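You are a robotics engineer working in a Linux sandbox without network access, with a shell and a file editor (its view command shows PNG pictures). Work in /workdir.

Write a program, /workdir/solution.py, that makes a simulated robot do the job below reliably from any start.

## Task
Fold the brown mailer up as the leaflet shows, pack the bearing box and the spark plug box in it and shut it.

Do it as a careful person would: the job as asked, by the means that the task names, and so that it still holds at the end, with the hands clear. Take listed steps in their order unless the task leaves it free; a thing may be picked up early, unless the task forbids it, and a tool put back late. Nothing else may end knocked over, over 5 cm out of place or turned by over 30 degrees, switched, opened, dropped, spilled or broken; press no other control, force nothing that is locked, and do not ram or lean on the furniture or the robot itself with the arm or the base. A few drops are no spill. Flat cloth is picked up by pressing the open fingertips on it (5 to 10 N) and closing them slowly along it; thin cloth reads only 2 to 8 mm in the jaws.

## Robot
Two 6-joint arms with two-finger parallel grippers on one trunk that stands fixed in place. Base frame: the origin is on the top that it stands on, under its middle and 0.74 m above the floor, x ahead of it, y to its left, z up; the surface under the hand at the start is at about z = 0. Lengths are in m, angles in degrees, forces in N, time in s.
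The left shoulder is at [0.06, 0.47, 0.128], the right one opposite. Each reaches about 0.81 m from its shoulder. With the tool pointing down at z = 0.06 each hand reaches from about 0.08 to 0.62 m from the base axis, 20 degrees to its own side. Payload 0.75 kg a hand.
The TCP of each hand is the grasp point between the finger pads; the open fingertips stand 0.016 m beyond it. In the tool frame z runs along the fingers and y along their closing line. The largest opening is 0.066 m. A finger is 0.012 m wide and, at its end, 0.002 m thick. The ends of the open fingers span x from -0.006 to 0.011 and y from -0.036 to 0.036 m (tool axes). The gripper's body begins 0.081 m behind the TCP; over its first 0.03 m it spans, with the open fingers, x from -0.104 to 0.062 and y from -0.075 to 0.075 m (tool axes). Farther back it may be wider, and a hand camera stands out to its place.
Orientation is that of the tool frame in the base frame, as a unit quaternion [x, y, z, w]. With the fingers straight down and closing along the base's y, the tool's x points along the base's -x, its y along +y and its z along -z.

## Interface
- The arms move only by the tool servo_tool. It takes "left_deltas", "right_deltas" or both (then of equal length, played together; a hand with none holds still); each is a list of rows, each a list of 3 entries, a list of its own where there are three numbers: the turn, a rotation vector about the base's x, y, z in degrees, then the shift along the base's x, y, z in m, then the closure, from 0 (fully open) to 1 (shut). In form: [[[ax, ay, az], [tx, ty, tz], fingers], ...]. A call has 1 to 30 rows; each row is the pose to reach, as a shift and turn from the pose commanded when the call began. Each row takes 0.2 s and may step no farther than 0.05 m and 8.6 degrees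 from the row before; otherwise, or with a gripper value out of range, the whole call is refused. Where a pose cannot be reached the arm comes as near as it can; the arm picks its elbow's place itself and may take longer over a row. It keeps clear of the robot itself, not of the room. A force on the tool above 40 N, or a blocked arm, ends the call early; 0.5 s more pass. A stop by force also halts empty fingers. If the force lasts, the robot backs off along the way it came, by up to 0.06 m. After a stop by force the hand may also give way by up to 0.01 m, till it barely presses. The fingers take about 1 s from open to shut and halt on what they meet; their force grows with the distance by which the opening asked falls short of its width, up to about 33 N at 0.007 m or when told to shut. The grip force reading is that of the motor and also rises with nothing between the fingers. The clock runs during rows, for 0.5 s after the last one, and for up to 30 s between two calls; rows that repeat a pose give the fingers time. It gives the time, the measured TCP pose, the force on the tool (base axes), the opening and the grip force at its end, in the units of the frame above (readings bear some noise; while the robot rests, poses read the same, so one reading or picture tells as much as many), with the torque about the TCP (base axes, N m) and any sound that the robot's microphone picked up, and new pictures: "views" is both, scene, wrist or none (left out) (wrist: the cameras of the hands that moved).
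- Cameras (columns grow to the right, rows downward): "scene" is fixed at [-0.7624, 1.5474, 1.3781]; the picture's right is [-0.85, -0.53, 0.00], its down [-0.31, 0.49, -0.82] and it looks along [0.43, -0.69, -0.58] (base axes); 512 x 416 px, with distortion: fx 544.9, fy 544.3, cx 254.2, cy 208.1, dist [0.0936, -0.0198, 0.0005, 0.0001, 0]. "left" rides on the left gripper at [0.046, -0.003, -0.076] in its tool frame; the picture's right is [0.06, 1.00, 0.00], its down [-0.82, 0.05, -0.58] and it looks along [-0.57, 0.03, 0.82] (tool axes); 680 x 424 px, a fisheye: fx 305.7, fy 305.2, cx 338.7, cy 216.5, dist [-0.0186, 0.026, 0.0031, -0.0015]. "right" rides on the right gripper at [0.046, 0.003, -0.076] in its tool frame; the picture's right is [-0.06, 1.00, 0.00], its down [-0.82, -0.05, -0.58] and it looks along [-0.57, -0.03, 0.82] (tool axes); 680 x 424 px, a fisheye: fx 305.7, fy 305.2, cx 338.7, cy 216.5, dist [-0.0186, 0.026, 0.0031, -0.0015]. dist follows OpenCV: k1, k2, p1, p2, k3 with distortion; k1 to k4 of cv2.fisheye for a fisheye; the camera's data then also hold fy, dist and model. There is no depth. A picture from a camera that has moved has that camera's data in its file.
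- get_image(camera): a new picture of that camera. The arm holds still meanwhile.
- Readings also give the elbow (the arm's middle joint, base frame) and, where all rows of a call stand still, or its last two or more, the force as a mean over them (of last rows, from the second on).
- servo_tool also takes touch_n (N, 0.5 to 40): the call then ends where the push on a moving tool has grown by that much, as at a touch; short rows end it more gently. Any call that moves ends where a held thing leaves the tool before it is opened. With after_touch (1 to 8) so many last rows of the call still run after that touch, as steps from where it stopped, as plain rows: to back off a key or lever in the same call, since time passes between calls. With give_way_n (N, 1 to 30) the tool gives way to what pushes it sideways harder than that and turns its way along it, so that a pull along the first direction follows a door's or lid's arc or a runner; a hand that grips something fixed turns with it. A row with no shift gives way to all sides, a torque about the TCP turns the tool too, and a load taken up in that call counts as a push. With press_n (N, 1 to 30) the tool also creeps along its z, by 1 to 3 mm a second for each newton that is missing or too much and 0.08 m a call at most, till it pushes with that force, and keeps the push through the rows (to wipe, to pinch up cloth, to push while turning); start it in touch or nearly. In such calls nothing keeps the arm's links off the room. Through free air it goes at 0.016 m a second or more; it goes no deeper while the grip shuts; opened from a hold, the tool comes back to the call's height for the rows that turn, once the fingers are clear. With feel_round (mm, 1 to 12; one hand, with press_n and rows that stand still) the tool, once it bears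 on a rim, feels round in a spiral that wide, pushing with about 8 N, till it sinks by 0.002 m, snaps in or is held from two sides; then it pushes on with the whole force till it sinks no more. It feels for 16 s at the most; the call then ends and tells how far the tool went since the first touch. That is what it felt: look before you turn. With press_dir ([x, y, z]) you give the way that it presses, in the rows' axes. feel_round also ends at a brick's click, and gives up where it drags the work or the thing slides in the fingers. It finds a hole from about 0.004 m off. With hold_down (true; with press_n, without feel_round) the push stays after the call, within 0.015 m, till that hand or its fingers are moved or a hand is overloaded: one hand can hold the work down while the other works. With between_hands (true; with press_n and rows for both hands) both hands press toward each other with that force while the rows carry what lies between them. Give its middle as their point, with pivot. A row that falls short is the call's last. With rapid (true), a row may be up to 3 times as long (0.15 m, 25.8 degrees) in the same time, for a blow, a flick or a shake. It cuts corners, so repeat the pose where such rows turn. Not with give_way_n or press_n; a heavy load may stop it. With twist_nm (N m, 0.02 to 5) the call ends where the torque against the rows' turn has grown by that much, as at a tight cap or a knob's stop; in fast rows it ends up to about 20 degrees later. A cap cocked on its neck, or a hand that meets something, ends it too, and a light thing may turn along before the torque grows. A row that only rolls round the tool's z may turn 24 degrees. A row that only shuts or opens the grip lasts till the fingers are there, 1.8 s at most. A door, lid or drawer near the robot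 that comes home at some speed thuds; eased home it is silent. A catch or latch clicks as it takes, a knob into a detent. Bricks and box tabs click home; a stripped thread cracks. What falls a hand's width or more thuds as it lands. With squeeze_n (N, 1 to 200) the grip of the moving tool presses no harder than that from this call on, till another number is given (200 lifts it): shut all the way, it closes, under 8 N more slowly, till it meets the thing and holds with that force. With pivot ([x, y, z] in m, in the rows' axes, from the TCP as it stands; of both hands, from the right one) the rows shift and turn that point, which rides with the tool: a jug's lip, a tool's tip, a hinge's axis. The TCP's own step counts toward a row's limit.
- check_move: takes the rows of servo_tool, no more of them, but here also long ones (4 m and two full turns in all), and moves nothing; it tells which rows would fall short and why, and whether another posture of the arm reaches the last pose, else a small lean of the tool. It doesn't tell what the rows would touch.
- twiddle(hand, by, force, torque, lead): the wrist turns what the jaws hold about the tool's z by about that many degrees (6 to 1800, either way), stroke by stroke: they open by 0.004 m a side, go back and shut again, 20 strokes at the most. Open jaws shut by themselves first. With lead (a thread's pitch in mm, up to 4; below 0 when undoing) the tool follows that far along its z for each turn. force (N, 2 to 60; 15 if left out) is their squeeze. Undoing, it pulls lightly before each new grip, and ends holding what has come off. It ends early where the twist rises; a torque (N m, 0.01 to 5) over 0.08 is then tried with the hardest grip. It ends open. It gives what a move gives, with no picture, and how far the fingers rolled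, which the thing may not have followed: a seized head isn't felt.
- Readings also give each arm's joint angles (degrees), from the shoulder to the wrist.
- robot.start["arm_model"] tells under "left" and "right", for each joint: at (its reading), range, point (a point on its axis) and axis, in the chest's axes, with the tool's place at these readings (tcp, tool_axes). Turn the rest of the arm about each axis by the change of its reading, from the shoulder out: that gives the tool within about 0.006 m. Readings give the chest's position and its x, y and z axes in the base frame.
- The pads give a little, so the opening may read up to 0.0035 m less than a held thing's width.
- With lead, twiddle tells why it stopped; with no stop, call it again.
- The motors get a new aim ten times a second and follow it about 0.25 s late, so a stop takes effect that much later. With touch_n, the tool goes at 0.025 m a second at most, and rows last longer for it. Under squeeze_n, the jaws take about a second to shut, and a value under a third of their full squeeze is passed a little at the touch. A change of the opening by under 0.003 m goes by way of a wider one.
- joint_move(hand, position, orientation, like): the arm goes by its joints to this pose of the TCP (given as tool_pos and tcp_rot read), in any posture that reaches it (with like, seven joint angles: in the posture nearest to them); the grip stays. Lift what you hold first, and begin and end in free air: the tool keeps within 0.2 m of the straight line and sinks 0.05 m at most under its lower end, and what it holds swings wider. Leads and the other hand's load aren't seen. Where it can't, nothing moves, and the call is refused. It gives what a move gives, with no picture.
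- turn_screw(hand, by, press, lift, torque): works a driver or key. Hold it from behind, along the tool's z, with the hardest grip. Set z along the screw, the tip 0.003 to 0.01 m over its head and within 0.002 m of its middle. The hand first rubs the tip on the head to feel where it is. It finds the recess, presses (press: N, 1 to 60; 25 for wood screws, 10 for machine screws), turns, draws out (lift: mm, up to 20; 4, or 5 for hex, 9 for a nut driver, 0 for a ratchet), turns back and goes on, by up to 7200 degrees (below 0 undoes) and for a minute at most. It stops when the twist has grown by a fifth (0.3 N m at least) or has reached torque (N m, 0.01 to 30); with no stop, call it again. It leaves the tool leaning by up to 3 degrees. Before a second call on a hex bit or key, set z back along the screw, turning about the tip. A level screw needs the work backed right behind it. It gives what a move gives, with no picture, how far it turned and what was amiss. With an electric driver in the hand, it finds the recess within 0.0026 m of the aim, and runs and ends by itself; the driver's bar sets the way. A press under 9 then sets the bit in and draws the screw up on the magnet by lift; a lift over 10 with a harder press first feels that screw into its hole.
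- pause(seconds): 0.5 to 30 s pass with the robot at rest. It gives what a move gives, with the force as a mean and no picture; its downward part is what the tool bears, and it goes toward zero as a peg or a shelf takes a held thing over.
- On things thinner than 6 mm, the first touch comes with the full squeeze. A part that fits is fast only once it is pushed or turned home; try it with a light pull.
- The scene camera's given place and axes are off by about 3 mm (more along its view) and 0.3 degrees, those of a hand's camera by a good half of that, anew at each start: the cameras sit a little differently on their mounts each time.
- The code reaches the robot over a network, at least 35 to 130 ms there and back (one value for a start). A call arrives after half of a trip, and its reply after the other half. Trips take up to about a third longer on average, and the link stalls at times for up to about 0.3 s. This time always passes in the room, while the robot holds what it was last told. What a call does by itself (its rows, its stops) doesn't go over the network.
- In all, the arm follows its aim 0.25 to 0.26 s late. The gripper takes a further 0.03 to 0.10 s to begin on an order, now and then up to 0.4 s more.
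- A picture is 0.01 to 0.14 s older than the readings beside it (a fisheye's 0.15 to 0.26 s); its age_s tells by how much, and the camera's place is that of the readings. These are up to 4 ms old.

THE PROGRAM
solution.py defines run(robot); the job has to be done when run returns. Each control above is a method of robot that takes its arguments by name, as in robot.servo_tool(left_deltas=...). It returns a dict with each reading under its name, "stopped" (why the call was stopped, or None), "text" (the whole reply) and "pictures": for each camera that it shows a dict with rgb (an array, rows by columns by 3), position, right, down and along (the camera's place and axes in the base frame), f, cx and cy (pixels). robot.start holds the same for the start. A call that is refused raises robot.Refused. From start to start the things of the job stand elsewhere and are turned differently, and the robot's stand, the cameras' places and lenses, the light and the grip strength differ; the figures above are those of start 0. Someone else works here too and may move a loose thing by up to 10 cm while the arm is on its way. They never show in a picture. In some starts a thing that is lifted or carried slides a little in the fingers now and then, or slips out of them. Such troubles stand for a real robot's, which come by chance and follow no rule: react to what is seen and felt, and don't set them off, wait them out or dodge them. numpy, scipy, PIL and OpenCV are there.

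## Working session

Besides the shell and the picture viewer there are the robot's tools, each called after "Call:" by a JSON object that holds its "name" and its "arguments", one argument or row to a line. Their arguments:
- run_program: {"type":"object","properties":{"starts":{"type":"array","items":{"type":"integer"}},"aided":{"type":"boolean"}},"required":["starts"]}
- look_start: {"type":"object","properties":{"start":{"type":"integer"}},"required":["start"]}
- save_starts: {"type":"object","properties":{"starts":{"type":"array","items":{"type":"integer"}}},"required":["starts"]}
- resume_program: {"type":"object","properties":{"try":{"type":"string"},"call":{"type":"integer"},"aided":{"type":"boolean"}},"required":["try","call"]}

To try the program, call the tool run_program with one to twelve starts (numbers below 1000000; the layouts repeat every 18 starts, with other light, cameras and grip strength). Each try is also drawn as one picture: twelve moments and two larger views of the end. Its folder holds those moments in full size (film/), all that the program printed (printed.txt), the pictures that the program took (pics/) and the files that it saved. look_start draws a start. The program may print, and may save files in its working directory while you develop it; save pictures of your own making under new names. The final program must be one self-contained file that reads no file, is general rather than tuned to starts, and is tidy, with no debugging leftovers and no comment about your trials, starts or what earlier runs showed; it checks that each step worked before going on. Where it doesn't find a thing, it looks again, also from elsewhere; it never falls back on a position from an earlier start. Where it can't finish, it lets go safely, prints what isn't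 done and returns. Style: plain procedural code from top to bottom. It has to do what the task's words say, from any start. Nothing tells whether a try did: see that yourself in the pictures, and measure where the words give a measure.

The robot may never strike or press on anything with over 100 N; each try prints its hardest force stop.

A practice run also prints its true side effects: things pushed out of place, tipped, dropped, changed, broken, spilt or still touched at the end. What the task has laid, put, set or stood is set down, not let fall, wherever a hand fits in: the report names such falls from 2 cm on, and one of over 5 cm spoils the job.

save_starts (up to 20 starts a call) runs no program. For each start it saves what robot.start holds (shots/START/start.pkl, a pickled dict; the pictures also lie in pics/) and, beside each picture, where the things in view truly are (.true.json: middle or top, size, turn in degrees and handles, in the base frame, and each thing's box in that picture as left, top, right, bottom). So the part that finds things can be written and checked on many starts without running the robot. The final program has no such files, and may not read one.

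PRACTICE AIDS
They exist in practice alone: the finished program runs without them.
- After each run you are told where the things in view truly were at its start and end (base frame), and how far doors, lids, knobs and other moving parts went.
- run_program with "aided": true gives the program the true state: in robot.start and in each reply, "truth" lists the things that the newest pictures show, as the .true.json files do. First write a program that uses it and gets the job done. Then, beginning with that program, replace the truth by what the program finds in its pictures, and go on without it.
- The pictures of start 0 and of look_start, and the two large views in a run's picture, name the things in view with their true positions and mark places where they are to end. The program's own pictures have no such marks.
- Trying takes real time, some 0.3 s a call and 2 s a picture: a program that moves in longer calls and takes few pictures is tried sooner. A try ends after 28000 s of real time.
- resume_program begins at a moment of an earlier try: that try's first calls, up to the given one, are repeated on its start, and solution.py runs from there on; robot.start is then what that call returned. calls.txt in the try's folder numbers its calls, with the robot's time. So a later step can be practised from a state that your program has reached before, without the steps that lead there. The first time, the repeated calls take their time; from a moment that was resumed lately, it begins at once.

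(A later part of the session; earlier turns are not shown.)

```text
truly, at the end (base frame, m): brown mailer middle [0.217, 0.069, 0.002], turned -94.0 degrees; bearing box middle [0.088, 0.333, 0.009], turned -26.0 degrees; brown mailer inside top [0.221, 0.068, 0.003], turned -94.0 degrees; spark plug box middle [0.205, -0.345, 0.011], turned 0.0 degrees; brown mailer left front ear middle [0.138, 0.189, 0.002], turned to 0.3 degrees (shut 90.0, open 0.0); brown mailer left outer wall middle [0.225, 0.193, 0.002], turned to 0.6 degrees (shut 90.0, open 0.0); brown mailer left wall top middle [0.227, 0.228, 0.002], turned to -0.2 degrees (shut 90.0, open 0.0); brown mailer left inner wall middle [0.23, 0.262, 0.002], turned to -0.1 degrees (shut 90.0, open 0.0); brown mailer right inner wall middle [0.205, -0.125, 0.002], turned to -0.0 degrees (shut 90.0, open 0.0); brown mailer front wall middle [0.13, 0.074, 0.002], turned to 0.0 degrees (shut 90.0, open 0.0); brown mailer left back ear middle [0.307, 0.178, 0.016], turned to 0.2 degrees (shut 90.0, open 0.0); brown mailer right wall top middle [0.207, -0.091, 0.002], turned to -0.1 degrees (shut 90.0, open 0.0); brown mailer left lid wing middle [0.376, 0.164, 0.069], turned to 0.2 degrees (shut 90.0, open 0.0); brown mailer right outer wall middle [0.209, -0.056, 0.002], turned to 0.3 degrees (shut 90.0, open 0.0); brown mailer back wall middle [0.301, 0.063, 0.017], turned to 29.3 degrees (shut 90.0, open 0.0); brown mailer right front ear middle [0.123, -0.041, 0.002], turned to 0.5 degrees (shut 90.0, open 0.0)
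truly, parts that move: brown mailer front wall turns from 90 (shut) to 0 (open) degrees: 0 at the start, 0 to 9.3 on the way, 0 at the end; brown mailer right inner wall turns from 90 (shut) to 0 (open) degrees: 0 at the start, 0 to 0.5 on the way, -0 at the end; brown mailer right front ear turns from 90 (shut) to 0 (open) degrees: -0 at the start, -0.1 to 0.6 on the way, 0.5 at the end; brown mailer right wall top turns from 90 (shut) to 0 (open) degrees: 0 at the start, -0.4 to 0 on the way, -0.1 at the end; brown mailer right outer wall turns from 90 (shut) to 0 (open) degrees: -0 at the start, -0.1 to 0.8 on the way, 0.3 at the end; brown mailer left front ear turns from 90 (shut) to 0 (open) degrees: -0 at the start, -0.1 to 0.3 on the way, 0.3 at the end; brown mailer right back ear turns from 90 (shut) to 0 (open) degrees: 0 at the start, 0 to 0.1 on the way, 0.1 at the end; brown mailer left outer wall turns from 90 (shut) to 0 (open) degrees: -0 at the start, -0.1 to 0.9 on the way, 0.6 at the end
Not done, with all that follows it: fold the front wall

start 9: the program ran to its end; ended at 512 s after 203 calls; force stops 0; side effects: none; picture: runs/071_start9/film.png
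truly, at the start (base frame, m): brown mailer middle [0.174, -0.046, 0.002], turned -61.0 degrees; bearing box middle [0.195, -0.375, 0.009], turned 102.0 degrees; brown mailer inside top [0.178, -0.044, 0.003], turned -61.0 degrees; spark plug box middle [0.259, 0.358, 0.011], turned -71.0 degrees; brown mailer left lid wing middle [0.276, 0.131, 0.002], turned to 0.0 degrees (shut 90.0, open 0.0); brown mailer lid middle [0.327, 0.039, 0.002], turned to -0.0 degrees (shut 90.0, open 0.0); brown mailer tuck flap middle [0.399, 0.079, 0.002], turned to -0.0 degrees (shut 90.0, open 0.0); brown mailer right inner wall middle [0.268, -0.216, 0.002], turned to 0.0 degrees (shut 90.0, open 0.0); brown mailer right back ear middle [0.306, -0.104, 0.002], turned to 0.0 degrees (shut 90.0, open 0.0); brown mailer right wall top middle [0.252, -0.186, 0.002], turned to 0.0 degrees (shut 90.0, open 0.0); brown mailer back wall middle [0.251, -0.003, 0.002], turned to -0.0 degrees (shut 90.0, open 0.0); brown mailer left back ear middle [0.194, 0.097, 0.002], turned to 0.0 degrees (shut 90.0, open 0.0); brown mailer right lid wing middle [0.378, -0.053, 0.002], turned to 0.0 degrees (shut 90.0, open 0.0); brown mailer right outer wall middle [0.235, -0.155, 0.002], turned to -0.0 degrees (shut 90.0, open 0.0); mailer leaflet middle [0.575, -0.063, 0.133], turned -98.0 degrees; brown mailer left outer wall middle [0.114, 0.063, 0.002], turned to -0.0 degrees (shut 90.0, open 0.0)
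truly, at the end (base frame, m): brown mailer middle [0.219, 0.069, 0.002], turned -97.0 degrees; bearing box middle [0.195, -0.375, 0.009], turned 102.0 degrees; brown mailer inside top [0.223, 0.069, 0.003], turned -97.0 degrees; spark plug box middle [0.259, 0.358, 0.011], turned -71.0 degrees; brown mailer left front ear middle [0.147, 0.194, 0.002], turned to 0.2 degrees (shut 90.0, open 0.0); brown mailer left outer wall middle [0.235, 0.193, 0.002], turned to 0.1 degrees (shut 90.0, open 0.0); brown mailer left wall top middle [0.239, 0.228, 0.002], turned to -0.2 degrees (shut 90.0, open 0.0); brown mailer front wall middle [0.132, 0.08, 0.002], turned to 0.7 degrees (shut 90.0, open 0.0); brown mailer left inner wall middle [0.243, 0.262, 0.002], turned to -0.1 degrees (shut 90.0, open 0.0); brown mailer right inner wall middle [0.196, -0.123, 0.002], turned to -0.0 degrees (shut 90.0, open 0.0); brown mailer left back ear middle [0.316, 0.173, 0.016], turned to 0.2 degrees (shut 90.0, open 0.0); brown mailer right wall top middle [0.2, -0.089, 0.002], turned to 0.0 degrees (shut 90.0, open 0.0); brown mailer left lid wing middle [0.383, 0.155, 0.07], turned to 0.2 degrees (shut 90.0, open 0.0); brown mailer right outer wall middle [0.204, -0.055, 0.002], turned to 0.2 degrees (shut 90.0, open 0.0); brown mailer back wall middle [0.303, 0.059, 0.017], turned to 29.4 degrees (shut 90.0, open 0.0); brown mailer lid middle [0.37, 0.051, 0.07], turned to 12.9 degrees (shut 90.0, open 0.0)
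truly, parts that move: brown mailer left lid wing turns from 90 (shut) to 0 (open) degrees: 0 at the start, 0 to 0.2 on the way, 0.2 at the end; brown mailer lid turns from 90 (shut) to 0 (open) degrees: -0 at the start, -0.1 to 29.7 on the way, 12.9 at the end; brown mailer tuck flap turns from 90 (shut) to 0 (open) degrees: -0 at the start, -2.7 to 0.3 on the way, -1.1 at the end; brown mailer right inner wall turns from 90 (shut) to 0 (open) degrees: 0 at the start, 0 to 0.5 on the way, -0 at the end; brown mailer right back ear turns from 90 (shut) to 0 (open) degrees: 0 at the start, 0 to 0.1 on the way, 0 at the end; brown mailer right wall top turns from 90 (shut) to 0 (open) degrees: 0 at the start, -0.4 to 0 on the way, 0 at the end; brown mailer back wall turns from 90 (shut) to 0 (open) degrees: -0 at the start, -0 to 66.2 on the way, 29.4 at the end; brown mailer left back ear turns from 90 (shut) to 0 (open) degrees: 0 at the start, 0 to 0.3 on the way, 0.2 at the end
Not done, with all that follows it: fold the front wall

start 10: the program ran to its end; ended at 692 s after 287 calls; force stops 0; side effects: none; picture: runs/071_start10/film.png
truly, at the start (base frame, m): brown mailer middle [0.207, 0.04, 0.002], turned 102.0 degrees; bearing box middle [-0.002, 0.295, 0.009], turned 48.0 degrees; brown mailer inside top [0.203, 0.039, 0.003], turned 102.0 degrees; spark plug box middle [0.027, -0.297, 0.011], turned 36.0 degrees; brown mailer left front ear middle [0.316, -0.054, 0.002], turned to -0.0 degrees (shut 90.0, open 0.0); brown mailer left wall top middle [0.241, -0.117, 0.002], turned to 0.0 degrees (shut 90.0, open 0.0); brown mailer left inner wall middle [0.249, -0.15, 0.002], turned to 0.0 degrees (shut 90.0, open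 0.0); brown mailer left outer wall middle [0.234, -0.082, 0.002], turned to -0.0 degrees (shut 90.0, open 0.0); brown mailer right front ear middle [0.267, 0.17, 0.002], turned to -0.0 degrees (shut 90.0, open 0.0); brown mailer front wall middle [0.293, 0.058, 0.002], turned to 0.0 degrees (shut 90.0, open 0.0); brown mailer left back ear middle [0.147, -0.091, 0.002], turned to 0.0 degrees (shut 90.0, open 0.0); brown mailer right outer wall middle [0.18, 0.162, 0.002], turned to -0.0 degrees (shut 90.0, open 0.0); brown mailer right wall top middle [0.173, 0.196, 0.002], turned to 0.0 degrees (shut 90.0, open 0.0); brown mailer right inner wall middle [0.165, 0.229, 0.002], turned to 0.0 degrees (shut 90.0, open 0.0); brown mailer back wall middle [0.121, 0.021, 0.002], turned to -0.0 degrees (shut 90.0, open 0.0); brown mailer right back ear middle [0.098, 0.133, 0.002], turned to 0.0 degrees (shut 90.0, open 0.0)
truly, at the end (base frame, m): brown mailer middle [0.229, 0.07, 0.002], turned -94.0 degrees; bearing box middle [-0.002, 0.295, 0.009], turned 48.0 degrees; brown mailer inside top [0.233, 0.069, 0.003], turned -94.0 degrees; spark plug box middle [0.212, -0.345, 0.011], turned 0.0 degrees; brown mailer left front ear middle [0.15, 0.19, 0.002], turned to 0.1 degrees (shut 90.0, open 0.0); brown mailer left outer wall middle [0.237, 0.194, 0.002], turned to 0.4 degrees (shut 90.0, open 0.0); brown mailer left wall top middle [0.24, 0.229, 0.002], turned to -0.2 degrees (shut 90.0, open 0.0); brown mailer left inner wall middle [0.242, 0.263, 0.002], turned to -0.1 degrees (shut 90.0, open 0.0); brown mailer right inner wall middle [0.216, -0.124, 0.002], turned to -0.1 degrees (shut 90.0, open 0.0); brown mailer left back ear middle [0.318, 0.179, 0.018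], turned to 0.2 degrees (shut 90.0, open 0.0); brown mailer front wall middle [0.142, 0.075, 0.002], turned to 0.0 degrees (shut 90.0, open 0.0); brown mailer right wall top middle [0.219, -0.09, 0.002], turned to -0.1 degrees (shut 90.0, open 0.0); brown mailer left lid wing middle [0.39, 0.165, 0.069], turned to 0.1 degrees (shut 90.0, open 0.0); brown mailer right outer wall middle [0.221, -0.055, 0.002], turned to 0.1 degrees (shut 90.0, open 0.0); brown mailer back wall middle [0.312, 0.064, 0.019], turned to 33.2 degrees (shut 90.0, open 0.0); brown mailer right front ear middle [0.135, -0.039, 0.002], turned to 0.5 degrees (shut 90.0, open 0.0)
truly, parts that move: brown mailer left front ear turns from 90 (shut) to 0 (open) degrees: -0 at the start, -0.1 to 0.1 on the way, 0.1 at the end; brown mailer left wall top turns from 90 (shut) to 0 (open) degrees: 0 at the start, -0.6 to 0 on the way, -0.2 at the end; brown mailer left inner wall turns from 90 (shut) to 0 (open) degrees: 0 at the start, -0.1 to 0.7 on the way, -0.1 at the end; brown mailer left outer wall turns from 90 (shut) to 0 (open) degrees: -0 at the start, -0.1 to 0.8 on the way, 0.4 at the end; brown mailer right front ear turns from 90 (shut) to 0 (open) degrees: -0 at the start, -0 to 0.6 on the way, 0.5 at the end; brown mailer front wall turns from 90 (shut) to 0 (open) degrees: 0 at the start, 0 to 8.7 on the way, 0 at the end; brown mailer left back ear turns from 90 (shut) to 0 (open) degrees: 0 at the start, -0.1 to 0.3 on the way, 0.2 at the end; brown mailer right outer wall turns from 90 (shut) to 0 (open) degrees: -0 at the start, -0.1 to 0.7 on the way, 0.1 at the end
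Not done, with all that follows it: fold the front wall

start 11: the program ran to its end; ended at 728 s after 304 calls; force stops 1, the hardest at 40 N; side effects: none; picture: runs/071_start11/film.png
truly, at the start (base frame, m): brown mailer middle [0.195, 0.028, 0.002], turned 83.0 degrees; bearing box middle [0.089, 0.263, 0.009], turned 71.0 degrees; brown mailer inside top [0.191, 0.028, 0.003], turned 83.0 degrees; spark plug box middle [0.094, -0.316, 0.011], turned 31.0 degrees; brown mailer right front ear middle [0.295, 0.131, 0.002], turned to -0.0 degrees (shut 90.0, open 0.0); brown mailer left front ear middle [0.266, -0.097, 0.002], turned to -0.0 degrees (shut 90.0, open 0.0); brown mailer right outer wall middle [0.211, 0.152, 0.002], turned to -0.0 degrees (shut 90.0, open 0.0); brown mailer front wall middle [0.282, 0.017, 0.002], turned to 0.0 degrees (shut 90.0, open 0.0); brown mailer right wall top middle [0.215, 0.187, 0.002], turned to 0.0 degrees (shut 90.0, open 0.0); brown mailer left outer wall middle [0.179, -0.096, 0.002], turned to -0.0 degrees (shut 90.0, open 0.0); brown mailer right inner wall middle [0.219, 0.221, 0.002], turned to 0.0 degrees (shut 90.0, open 0.0); brown mailer left wall top middle [0.175, -0.131, 0.002], turned to 0.0 degrees (shut 90.0, open 0.0); brown mailer left inner wall middle [0.17, -0.165, 0.002], turned to 0.0 degrees (shut 90.0, open 0.0); brown mailer left back ear middle [0.095, -0.075, 0.002], turned to 0.0 degrees (shut 90.0, open 0.0); brown mailer right back ear middle [0.124, 0.153, 0.002], turned to 0.0 degrees (shut 90.0, open 0.0); brown mailer back wall middle [0.108, 0.039, 0.002], turned to -0.0 degrees (shut 90.0, open 0.0)
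truly, at the end (base frame, m): brown mailer middle [0.219, 0.065, 0.002], turned -96.0 degrees; bearing box middle [0.208, 0.344, 0.009], turned 179.0 degrees; brown mailer inside top [0.223, 0.064, 0.003], turned -96.0 degrees; spark plug box middle [0.203, -0.347, 0.011], turned -1.0 degrees; brown mailer left front ear middle [0.145, 0.188, 0.002], turned to 0.1 degrees (shut 90.0, open 0.0); brown mailer left outer wall middle [0.232, 0.189, 0.002], turned to 0.2 degrees (shut 90.0, open 0.0); brown mailer left wall top middle [0.236, 0.224, 0.002], turned to -0.2 degrees (shut 90.0, open 0.0); brown mailer right inner wall middle [0.199, -0.128, 0.002], turned to -0.1 degrees (shut 90.0, open 0.0); brown mailer left inner wall middle [0.239, 0.258, 0.002], turned to -0.2 degrees (shut 90.0, open 0.0); brown mailer front wall middle [0.132, 0.074, 0.002], turned to 0.0 degrees (shut 90.0, open 0.0); brown mailer left back ear middle [0.313, 0.171, 0.017], turned to 0.2 degrees (shut 90.0, open 0.0); brown mailer right wall top middle [0.203, -0.094, 0.002], turned to -0.1 degrees (shut 90.0, open 0.0); brown mailer left lid wing middle [0.383, 0.154, 0.068], turned to 0.3 degrees (shut 90.0, open 0.0); brown mailer right outer wall middle [0.207, -0.059, 0.002], turned to 0.5 degrees (shut 90.0, open 0.0); brown mailer right front ear middle [0.121, -0.041, 0.002], turned to 0.6 degrees (shut 90.0, open 0.0); brown mailer back wall middle [0.303, 0.056, 0.017], turned to 29.6 degrees (shut 90.0, open 0.0)
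truly, parts that move: brown mailer right front ear turns from 90 (shut) to 0 (open) degrees: -0 at the start, -0 to 0.6 on the way, 0.6 at the end; brown mailer left front ear turns from 90 (shut) to 0 (open) degrees: -0 at the start, -0.1 to 0.3 on the way, 0.1 at the end; brown mailer right outer wall turns from 90 (shut) to 0 (open) degrees: -0 at the start, -0.1 to 0.8 on the way, 0.5 at the end; brown mailer front wall turns from 90 (shut) to 0 (open) degrees: 0 at the start, 0 to 7.8 on the way, 0 at the end; brown mailer right wall top turns from 90 (shut) to 0 (open) degrees: 0 at the start, -0.3 to 0 on the way, -0.1 at the end; brown mailer left outer wall turns from 90 (shut) to 0 (open) degrees: -0 at the start, -0 to 0.8 on the way, 0.2 at the end; brown mailer right inner wall turns from 90 (shut) to 0 (open) degrees: 0 at the start, -0.1 to 0.4 on the way, -0.1 at the end; brown mailer left wall top turns from 90 (shut) to 0 (open) degrees: 0 at the start, -0.4 to 0 on the way, -0.2 at the end
fold the back wall: stopped in row 3 (left hand): the force on the tool passed its limit at 40 N (the readings are from after the stop); the commanded pose is now the measured one
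Not done, with all that follows it: fold the front wall

start 13: the program ran to its end; ended at 610 s after 240 calls; force stops 0; side effects: none; picture: runs/071_start13/film.png
truly, at the start (base frame, m): brown mailer middle [0.187, 0.027, 0.002], turned 99.0 degrees; bearing box middle [-0.002, 0.311, 0.009], turned -130.0 degrees; brown mailer inside top [0.183, 0.026, 0.003], turned 99.0 degrees; spark plug box middle [0.234, -0.288, 0.011], turned 40.0 degrees; brown mailer left front ear middle [0.291, -0.073, 0.002], turned to -0.0 degrees (shut 90.0, open 0.0); brown mailer right front ear middle [0.254, 0.154, 0.002], turned to -0.0 degrees (shut 90.0, open 0.0); brown mailer left wall top middle [0.213, -0.131, 0.002], turned to 0.0 degrees (shut 90.0, open 0.0); brown mailer left outer wall middle [0.208, -0.097, 0.002], turned to -0.0 degrees (shut 90.0, open 0.0); brown mailer left inner wall middle [0.219, -0.165, 0.002], turned to 0.0 degrees (shut 90.0, open 0.0); brown mailer front wall middle [0.274, 0.041, 0.002], turned to 0.0 degrees (shut 90.0, open 0.0); brown mailer right wall top middle [0.161, 0.184, 0.002], turned to 0.0 degrees (shut 90.0, open 0.0); brown mailer right inner wall middle [0.156, 0.218, 0.002], turned to 0.0 degrees (shut 90.0, open 0.0); brown mailer right outer wall middle [0.167, 0.15, 0.002], turned to -0.0 degrees (shut 90.0, open 0.0); brown mailer left back ear middle [0.12, -0.101, 0.002], turned to 0.0 degrees (shut 90.0, open 0.0); brown mailer back wall middle [0.1, 0.012, 0.002], turned to -0.0 degrees (shut 90.0, open 0.0); brown mailer left lid wing middle [0.032, -0.105, 0.002], turned to 0.0 degrees (shut 90.0, open 0.0)
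truly, at the end (base frame, m): brown mailer middle [0.215, 0.072, 0.002], turned -94.0 degrees; bearing box middle [-0.002, 0.311, 0.009], turned -130.0 degrees; brown mailer inside top [0.219, 0.072, 0.003], turned -94.0 degrees; spark plug box middle [0.21, -0.344, 0.011], turned 2.0 degrees; brown mailer left front ear middle [0.136, 0.192, 0.002], turned to 0.2 degrees (shut 90.0, open 0.0); brown mailer left outer wall middle [0.223, 0.197, 0.002], turned to 0.3 degrees (shut 90.0, open 0.0); brown mailer left wall top middle [0.225, 0.232, 0.002], turned to -0.2 degrees (shut 90.0, open 0.0); brown mailer left inner wall middle [0.228, 0.266, 0.002], turned to -0.1 degrees (shut 90.0, open 0.0); brown mailer left back ear middle [0.305, 0.181, 0.016], turned to 0.2 degrees (shut 90.0, open 0.0); brown mailer right inner wall middle [0.203, -0.122, 0.002], turned to 0.0 degrees (shut 90.0, open 0.0); brown mailer front wall middle [0.128, 0.078, 0.002], turned to 0.2 degrees (shut 90.0, open 0.0); brown mailer left lid wing middle [0.375, 0.167, 0.069], turned to 0.3 degrees (shut 90.0, open 0.0); brown mailer right wall top middle [0.205, -0.088, 0.002], turned to -0.0 degrees (shut 90.0, open 0.0); brown mailer back wall middle [0.299, 0.067, 0.017], turned to 29.2 degrees (shut 90.0, open 0.0); brown mailer right outer wall middle [0.207, -0.053, 0.002], turned to 0.1 degrees (shut 90.0, open 0.0); brown mailer lid middle [0.368, 0.062, 0.069], turned to 12.0 degrees (shut 90.0, open 0.0)
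truly, parts that move: brown mailer left front ear turns from 90 (shut) to 0 (open) degrees: -0 at the start, -0.1 to 0.5 on the way, 0.2 at the end; brown mailer right front ear turns from 90 (shut) to 0 (open) degrees: -0 at the start, -0 to 0.6 on the way, 0.5 at the end; brown mailer left wall top turns from 90 (shut) to 0 (open) degrees: 0 at the start, -0.6 to 0 on the way, -0.2 at the end; brown mailer left outer wall turns from 90 (shut) to 0 (open) degrees: -0 at the start, -0.1 to 0.8 on the way, 0.3 at the end; brown mailer left inner wall turns from 90 (shut) to 0 (open) degrees: 0 at the start, -0.1 to 0.7 on the way, -0.1 at the end; brown mailer front wall turns from 90 (shut) to 0 (open) degrees: 0 at the start, 0 to 9 on the way, 0.2 at the end; brown mailer right wall top turns from 90 (shut) to 0 (open) degrees: 0 at the start, -0.2 to 0 on the way, -0 at the end; brown mailer right inner wall turns from 90 (shut) to 0 (open) degrees: 0 at the start, 0 to 0.2 on the way, 0 at the end
Not done, with all that follows it: fold the front wall
```

```bash
cd /workdir; ls runs | tail -15; grep -E "\.prise|\.reach|!!" runs/071_start*/log.txt | cut -c1-220 | head -150
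```

```text
069_start17
069_start3
070_start0
070_start17
070_start3
071_start0
071_start1
071_start10
071_start11
071_start13
071_start2
071_start3
071_start5
071_start6
071_start9
runs/071_start0/log.txt:      .prise 66 bw edge 6 ahead 0.9 touch 0.2 F 4 10 -4 H 1 -1 16
runs/071_start0/log.txt:      .prise 68 bw edge 14 ahead 0.2 touch 0.2 F -11 14 -1 H 0 -2 16
runs/071_start0/log.txt:      .reach 72 bw edge 0 ahead -18.0 touch -18.0 F -6 17 0 H 0 -2 16
runs/071_start0/log.txt:      .prise 92 bw edge 6 ahead 1.9 touch 0.9 F -11 19 -2 H -3 -1 17
runs/071_start0/log.txt:      .prise 94 bw edge 16 ahead 1.8 touch 0.9 F -7 11 -2 H -3 -2 17
runs/071_start0/log.txt:      .reach 100 bw edge -0 ahead -16.6 touch -16.6 F 1 9 -2 H -2 -3 16
runs/071_start0/log.txt:      .reach 120 bw edge 21 ahead -5.2 touch -5.2 F -10 13 3 H 4 0 14
runs/071_start0/log.txt:      .prise 150 fw edge 9 ahead 3.3 touch 2.6 F 6 -10 -2 H -2 3 23
runs/071_start0/log.txt:      .prise 152 fw edge 0 ahead 6.2 touch 2.6 F 2 -2 -3 H -2 2 22
runs/071_start0/log.txt:      .reach 157 fw edge 0 ahead -11.5 touch -11.5 F -4 -13 -3 H -2 4 22
runs/071_start0/log.txt:      .prise 177 fw edge 9 ahead 3.1 touch 2.9 F 7 -8 -2 H -3 2 23
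runs/071_start0/log.txt:      .prise 179 fw edge 0 ahead 7.4 touch 2.9 F 3 2 -3 H -2 3 24
runs/071_start0/log.txt:      .reach 184 fw edge 0 ahead -0.4 touch -0.4 F -3 2 0 H -1 4 22
runs/071_start0/log.txt:      .prise 204 fw edge 8 ahead 3.3 touch 3.2 F 1 -9 -6 H 3 1 21
runs/071_start0/log.txt:      .prise 206 fw edge 0 ahead 6.2 touch 3.2 F 1 0 -4 H 0 1 22
runs/071_start0/log.txt:      .reach 210 fw edge 0 ahead -10.7 touch -10.7 F -1 -12 -1 H -9 6 25
runs/071_start0/log.txt:      .prise 238 fw edge 8 ahead 2.8 touch 2.4 F 4 -11 -5 H -4 3 22
runs/071_start0/log.txt:      .prise 240 fw edge 0 ahead 6.3 touch 2.4 F 6 0 -1 H -2 3 23
runs/071_start0/log.txt:      .reach 244 fw edge 0 ahead -13.3 touch -13.3 F 0 -17 4 H -1 4 22
runs/071_start0/log.txt:!! Not done, with all that follows it: fold the front wall
runs/071_start1/log.txt:      .prise 62 bw edge 3 ahead 1.1 touch 0.1 F -7 18 -3 H 0 -3 17
runs/071_start1/log.txt:      .prise 64 bw edge 16 ahead 1.0 touch 0.1 F -9 14 0 H 1 -2 16
runs/071_start1/log.txt:      .reach 69 bw edge 0 ahead -17.1 touch -17.1 F -3 13 -1 H 1 -3 16
runs/071_start1/log.txt:      .reach 90 bw edge 19 ahead -2.1 touch -2.1 F -2 4 -1 H 4 -1 13
runs/071_start1/log.txt:      .prise 121 fw edge 7 ahead 3.3 touch 3.6 F 4 -9 -4 H -9 6 24
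runs/071_start1/log.txt:      .prise 123 fw edge 0 ahead 6.4 touch 3.6 F 8 1 0 H -8 6 23
runs/071_start1/log.txt:      .reach 128 fw edge 0 ahead -11.1 touch -11.1 F -1 -14 -4 H -4 4 22
runs/071_start1/log.txt:      .prise 149 fw edge 8 ahead 3.4 touch 2.7 F 9 -11 -3 H -2 4 23
runs/071_start1/log.txt:      .prise 151 fw edge 0 ahead 5.7 touch 2.7 F 11 1 -1 H -2 2 23
runs/071_start1/log.txt:      .reach 156 fw edge 0 ahead -10.9 touch -10.9 F 3 -15 -1 H -1 4 22
runs/071_start1/log.txt:      .prise 176 fw edge 8 ahead 3.2 touch 2.8 F 4 -9 -2 H -11 6 27
runs/071_start1/log.txt:      .prise 178 fw edge 0 ahead 6.6 touch 2.8 F 7 2 -2 H -8 5 26
runs/071_start1/log.txt:      .reach 182 fw edge 0 ahead -11.1 touch -11.1 F 3 -14 -4 H 9 -1 22
runs/071_start1/log.txt:      .prise 209 fw edge 10 ahead 3.5 touch 2.9 F 7 -9 -3 H 4 0 21
runs/071_start1/log.txt:      .prise 211 fw edge 0 ahead 6.8 touch 2.9 F -2 1 -4 H 3 0 23
runs/071_start1/log.txt:      .reach 215 fw edge 0 ahead -12.6 touch -12.6 F -8 -17 3 H 1 2 23
runs/071_start1/log.txt:!! Not done, with all that follows it: fold the front wall
runs/071_start10/log.txt:      .prise 84 bw edge 5 ahead 2.5 touch 1.9 F -10 20 -2 H 2 -2 16
runs/071_start10/log.txt:      .prise 86 bw edge 15 ahead 1.7 touch 1.9 F -8 12 0 H 1 -2 16
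runs/071_start10/log.txt:      .reach 92 bw edge -0 ahead -16.3 touch -16.3 F -3 13 -1 H 2 -2 17
runs/071_start10/log.txt:      .prise 114 bw edge 6 ahead 1.4 touch 0.7 F -3 15 -3 H 2 -2 18
runs/071_start10/log.txt:      .prise 116 bw edge 14 ahead 0.7 touch 0.7 F -6 10 -5 H 3 -1 18
runs/071_start10/log.txt:      .reach 121 bw edge -0 ahead -17.9 touch -17.9 F -3 15 0 H 2 -1 18
runs/071_start10/log.txt:      .prise 141 bw edge 8 ahead 1.8 touch 1.8 F -9 18 -1 H -1 0 20
runs/071_start10/log.txt:      .prise 143 bw edge 18 ahead 1.5 touch 1.8 F -5 8 -3 H -1 -2 19
runs/071_start10/log.txt:      .reach 149 bw edge 8 ahead -12.2 touch -12.2 F -5 12 2 H -1 -3 18
runs/071_start10/log.txt:      .prise 178 fw edge 9 ahead 4.2 touch 3.4 F 8 -9 0 H -4 4 24
runs/071_start10/log.txt:      .prise 180 fw edge 0 ahead 6.0 touch 3.4 F 1 0 -4 H -3 2 22
runs/071_start10/log.txt:      .reach 185 fw edge 0 ahead -11.0 touch -11.0 F 1 -13 -2 H -1 4 22
runs/071_start10/log.txt:      .prise 205 fw edge 8 ahead 4.2 touch 2.6 F 6 -8 -2 H 1 1 22
runs/071_start10/log.txt:      .prise 207 fw edge 0 ahead 8.3 touch 2.6 F 1 1 -4 H 0 1 22
runs/071_start10/log.txt:      .reach 212 fw edge 0 ahead -10.4 touch -10.4 F -4 -13 -3 H 0 3 21
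runs/071_start10/log.txt:      .prise 240 fw edge 8 ahead 3.8 touch 3.0 F 2 -10 -2 H -2 3 22
runs/071_start10/log.txt:      .prise 242 fw edge 0 ahead 6.8 touch 3.0 F 5 1 -3 H -3 3 21
runs/071_start10/log.txt:      .reach 246 fw edge 0 ahead -10.9 touch -10.9 F -8 -11 0 H -2 4 21
runs/071_start10/log.txt:      .prise 266 fw edge 10 ahead 3.9 touch 2.9 F 1 -9 -5 H 3 0 21
runs/071_start10/log.txt:      .prise 268 fw edge 0 ahead 7.3 touch 2.9 F 7 3 0 H 1 1 21
runs/071_start10/log.txt:      .reach 272 fw edge 0 ahead -0.5 touch -0.5 F -1 0 0 H -2 3 23
runs/071_start10/log.txt:!! Not done, with all that follows it: fold the front wall
runs/071_start11/log.txt:      .prise 92 bw edge 6 ahead 2.1 touch 2.3 F -7 17 -2 H -1 -2 20
runs/071_start11/log.txt:      .prise 94 bw edge 17 ahead 1.6 touch 2.3 F -5 9 -3 H -3 -2 19
runs/071_start11/log.txt:      .reach 100 bw edge -0 ahead -17.0 touch -17.0 F -3 16 -1 H -2 -2 19
runs/071_start11/log.txt:!! fold the back wall: stopped in row 3 (left hand): the force on the tool passed its limit at 40 N (the readings are from after the stop); the commanded pose is now the measured one
runs/071_start11/log.txt:      .prise 122 bw edge 7 ahead 2.7 touch 2.7 F -6 16 -2 H -1 -1 19
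runs/071_start11/log.txt:      .prise 124 bw edge 18 ahead 2.6 touch 2.7 F -4 10 -2 H -1 0 17
runs/071_start11/log.txt:      .reach 130 bw edge 0 ahead -15.9 touch -15.9 F -6 18 0 H -1 -1 16
runs/071_start11/log.txt:      .prise 152 bw edge 17 ahead 5.1 touch 2.8 F -8 17 1 H 2 -3 17
runs/071_start11/log.txt:      .prise 154 bw edge 26 ahead 5.2 touch 2.8 F -9 10 0 H 1 -3 17
runs/071_start11/log.txt:      .reach 160 bw edge 20 ahead -3.7 touch -3.7 F -10 10 0 H 1 -2 16
runs/071_start11/log.txt:      .prise 191 fw edge 7 ahead 4.2 touch 2.9 F 0 -10 -5 H -6 4 23
runs/071_start11/log.txt:      .prise 193 fw edge 0 ahead 5.8 touch 2.9 F 7 0 -2 H -4 5 23
runs/071_start11/log.txt:      .reach 197 fw edge 0 ahead -11.9 touch -11.9 F 0 -13 -4 H -2 4 21
runs/071_start11/log.txt:      .prise 216 fw edge 9 ahead 4.1 touch 3.2 F 11 -10 -3 H 7 0 21
runs/071_start11/log.txt:      .prise 218 fw edge 0 ahead 6.0 touch 3.2 F -3 0 -5 H 5 1 22
runs/071_start11/log.txt:      .reach 224 fw edge 0 ahead -11.2 touch -11.2 F -3 -11 -2 H 2 3 22
runs/071_start11/log.txt:      .prise 254 fw edge 8 ahead 4.1 touch 3.1 F 4 -8 -4 H 6 0 21
runs/071_start11/log.txt:      .prise 256 fw edge 0 ahead 7.0 touch 3.1 F 1 0 -4 H 4 0 21
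runs/071_start11/log.txt:      .reach 262 fw edge 0 ahead -11.1 touch -11.1 F 1 -13 -2 H 3 2 20
runs/071_start11/log.txt:      .prise 283 fw edge 7 ahead 3.9 touch 3.6 F 8 -10 -3 H 0 3 22
runs/071_start11/log.txt:      .prise 285 fw edge 0 ahead 6.6 touch 3.6 F 2 1 -3 H -1 2 23
runs/071_start11/log.txt:      .reach 289 fw edge 0 ahead -10.8 touch -10.8 F 4 -15 0 H -1 3 22
runs/071_start11/log.txt:!! Not done, with all that follows it: fold the front wall
runs/071_start13/log.txt:      .prise 80 bw edge 5 ahead 1.1 touch -0.3 F -7 17 0 H 2 -1 18
runs/071_start13/log.txt:      .prise 82 bw edge 14 ahead 0.8 touch -0.3 F -8 11 -3 H 1 -1 17
runs/071_start13/log.txt:      .reach 86 bw edge -0 ahead -17.6 touch -17.6 F -2 13 0 H 1 -1 17
runs/071_start13/log.txt:      .reach 105 bw edge 16 ahead -5.3 touch -5.3 F -5 9 1 H 4 -2 16
runs/071_start13/log.txt:      .prise 134 fw edge 8 ahead 3.9 touch 2.6 F 2 -11 -2 H 3 0 22
runs/071_start13/log.txt:      .prise 136 fw edge 0 ahead 6.4 touch 2.6 F 4 1 0 H 1 2 22
runs/071_start13/log.txt:      .reach 141 fw edge 0 ahead -12.3 touch -12.3 F -5 -12 -3 H -1 3 21
runs/071_start13/log.txt:      .prise 159 fw edge 8 ahead 4.0 touch 4.1 F 6 -9 -3 H 6 0 22
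runs/071_start13/log.txt:      .prise 161 fw edge 0 ahead 6.1 touch 4.1 F 6 -1 -1 H 5 -1 22
runs/071_start13/log.txt:      .reach 165 fw edge 0 ahead -12.0 touch -12.0 F 8 -16 -1 H 2 2 22
runs/071_start13/log.txt:      .prise 184 fw edge 10 ahead 3.9 touch 3.4 F -2 -10 -5 H -6 4 25
runs/071_start13/log.txt:      .prise 186 fw edge 0 ahead 7.0 touch 3.4 F 5 0 -2 H -5 3 24
runs/071_start13/log.txt:      .reach 190 fw edge 0 ahead -11.0 touch -11.0 F 1 -13 -2 H -3 4 24
runs/071_start13/log.txt:      .prise 219 fw edge 8 ahead 4.6 touch 3.4 F 1 -8 -3 H 6 1 22
runs/071_start13/log.txt:      .prise 221 fw edge 0 ahead 5.9 touch 3.4 F 4 0 0 H 6 0 21
runs/071_start13/log.txt:      .reach 225 fw edge 0 ahead -11.8 touch -11.8 F -5 -11 -2 H 2 2 21
runs/071_start13/log.txt:!! Not done, with all that follows it: fold the front wall
runs/071_start2/log.txt:!! turn the blank round: stopped in row 14 (right hand): the force on the tool passed its limit at 40 N (the readings are from after the stop); the commanded pose is now the measured one
runs/071_start2/log.txt:      .prise 104 bw edge 7 ahead 2.7 touch 1.7 F -1 13 -2 H 2 -2 15
runs/071_start2/log.txt:      .prise 106 bw edge 17 ahead 2.3 touch 1.7 F 6 3 -5 H 2 -1 14
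runs/071_start2/log.txt:      .reach 110 bw edge -0 ahead -16.1 touch -16.1 F -3 14 -1 H 1 -1 14
runs/071_start2/log.txt:      .reach 130 bw edge 18 ahead -2.8 touch -2.8 F -8 11 0 H -4 0 15
runs/071_start2/log.txt:      .prise 171 fw edge 10 ahead 3.7 touch 2.8 F 2 -12 -4 H -3 4 22
runs/071_start2/log.txt:      .prise 173 fw edge 0 ahead 5.9 touch 2.8 F 4 -1 -3 H -3 3 22
runs/071_start2/log.txt:      .reach 178 fw edge 0 ahead 0.1 touch 0.1 F 3 -2 -1 H -3 3 22
runs/071_start2/log.txt:      .prise 197 fw edge 8 ahead 3.7 touch 2.7 F 7 -9 -2 H 2 0 22
runs/071_start2/log.txt:      .prise 199 fw edge 0 ahead 6.7 touch 2.7 F 8 1 -1 H 0 1 21
runs/071_start2/log.txt:      .reach 204 fw edge 0 ahead -11.2 touch -11.2 F 6 -16 -2 H -1 2 22
runs/071_start2/log.txt:      .prise 223 fw edge 9 ahead 4.2 touch 4.1 F 6 -8 -2 H -3 1 23
runs/071_start2/log.txt:      .prise 225 fw edge 0 ahead 7.3 touch 4.1 F -1 0 -4 H -2 2 22
runs/071_start2/log.txt:      .reach 229 fw edge 0 ahead -10.4 touch -10.4 F 1 -11 -1 H -1 4 22
runs/071_start2/log.txt:      .prise 257 fw edge 8 ahead 3.2 touch 2.6 F 7 -9 -3 H 1 1 21
runs/071_start2/log.txt:      .prise 259 fw edge 0 ahead 6.9 touch 2.6 F 7 2 -2 H 0 1 21
runs/071_start2/log.txt:      .reach 263 fw edge 0 ahead -10.7 touch -10.7 F 0 -13 0 H 1 3 21
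runs/071_start2/log.txt:!! Not done, with all that follows it: fold the front wall
runs/071_start3/log.txt:      .prise 61 bw edge 6 ahead 0.7 touch 0.3 F -8 20 -1 H 0 -2 20
runs/071_start3/log.txt:      .prise 63 bw edge 15 ahead 0.0 touch 0.3 F -2 8 -4 H 0 -2 20
runs/071_start3/log.txt:      .reach 69 bw edge 0 ahead -18.2 touch -18.2 F 4 10 -1 H 0 -2 19
runs/071_start3/log.txt:      .reach 89 bw edge 19 ahead -3.0 touch -3.0 F -2 1 -1 H -2 -1 16
runs/071_start3/log.txt:      .prise 119 fw edge 9 ahead 4.1 touch 2.0 F 6 -9 -2 H 9 -3 21
runs/071_start3/log.txt:      .prise 121 fw edge 0 ahead 7.0 touch 2.0 F 8 1 -2 H 9 -2 22
runs/071_start3/log.txt:      .reach 125 fw edge 0 ahead -12.1 touch -12.1 F -5 -10 0 H 4 1 22
runs/071_start3/log.txt:      .prise 145 fw edge 8 ahead 4.8 touch 4.1 F 6 -7 1 H 1 3 24
runs/071_start3/log.txt:      .prise 147 fw edge 0 ahead 6.5 touch 4.1 F 6 0 0 H 0 1 22
runs/071_start3/log.txt:      .reach 151 fw edge 0 ahead -10.3 touch -10.3 F -9 -9 -1 H -1 3 23
runs/071_start3/log.txt:      .prise 179 fw edge 8 ahead 3.3 touch 2.6 F 5 -10 0 H 1 2 22
runs/071_start3/log.txt:      .prise 181 fw edge 0 ahead 6.4 touch 2.6 F 3 1 -3 H -6 4 22
runs/071_start3/log.txt:      .reach 186 fw edge 0 ahead -11.7 touch -11.7 F 1 -11 0 H 1 3 22
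runs/071_start3/log.txt:      .prise 206 fw edge 7 ahead 3.3 touch 2.2 F 7 -9 -2 H -3 2 22
runs/071_start3/log.txt:      .prise 208 fw edge 0 ahead 7.2 touch 2.2 F 4 1 0 H -4 3 22
runs/071_start3/log.txt:      .reach 212 fw edge 0 ahead -10.2 touch -10.2 F -2 -12 2 H -2 4 21
runs/071_start3/log.txt:!! Not done, with all that follows it: fold the front wall
runs/071_start5/log.txt:!! turn the blank round: stopped in row 8 (left hand): the force on the tool passed its limit at 40 N (the readings are from after the stop); the commanded pose is now the measured one
runs/071_start5/log.txt:      .prise 112 bw edge 3 ahead 2.5 touch 0.7 F -2 13 -2 H -2 -1 18
runs/071_start5/log.txt:      .prise 114 bw edge 13 ahead 1.8 touch 0.7 F -9 13 -1 H -1 -1 17
runs/071_start5/log.txt:      .reach 120 bw edge -0 ahead -16.3 touch -16.3 F -7 19 2 H -2 -2 17
runs/071_start5/log.txt:      .reach 141 bw edge 19 ahead -2.1 touch -2.1 F 0 0 -1 H 3 0 17
runs/071_start5/log.txt:!! fold the front wall: stopped in row 12 (right hand): the force on the tool passed its limit at 40 N (the readings are from after the stop); the commanded pose is now the measured one
runs/071_start5/log.txt:      .prise 186 fw edge 8 ahead 3.3 touch 2.8 F 4 -10 -4 H 5 0 21
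runs/071_start5/log.txt:      .prise 188 fw edge 0 ahead 6.0 touch 2.8 F 2 -1 -1 H 4 0 21
runs/071_start5/log.txt:      .reach 192 fw edge 0 ahead -12.1 touch -12.1 F 5 -16 -1 H 2 2 21
runs/071_start5/log.txt:      .prise 213 fw edge 0 ahead 13.0 touch 3.2 F 5 1 -3 H 1 1 20
runs/071_start5/log.txt:      .prise 218 fw edge 11 ahead 4.1 touch 3.4 F 5 -9 -2 H 0 2 20
runs/071_start5/log.txt:      .prise 220 fw edge 0 ahead 6.6 touch 3.4 F 2 0 -1 H -1 1 21
runs/071_start5/log.txt:      .reach 224 fw edge 0 ahead -11.7 touch -11.7 F 6 -15 -1 H -2 4 21
runs/071_start5/log.txt:      .prise 244 fw edge 9 ahead 3.6 touch 2.6 F 7 -8 -2 H -5 5 23
runs/071_start5/log.txt:      .prise 246 fw edge 0 ahead 6.5 touch 2.6 F -1 -2 -1 H -5 5 24
runs/071_start5/log.txt:      .reach 251 fw edge 0 ahead -11.1 touch -11.1 F 4 -15 -1 H -3 5 22
```

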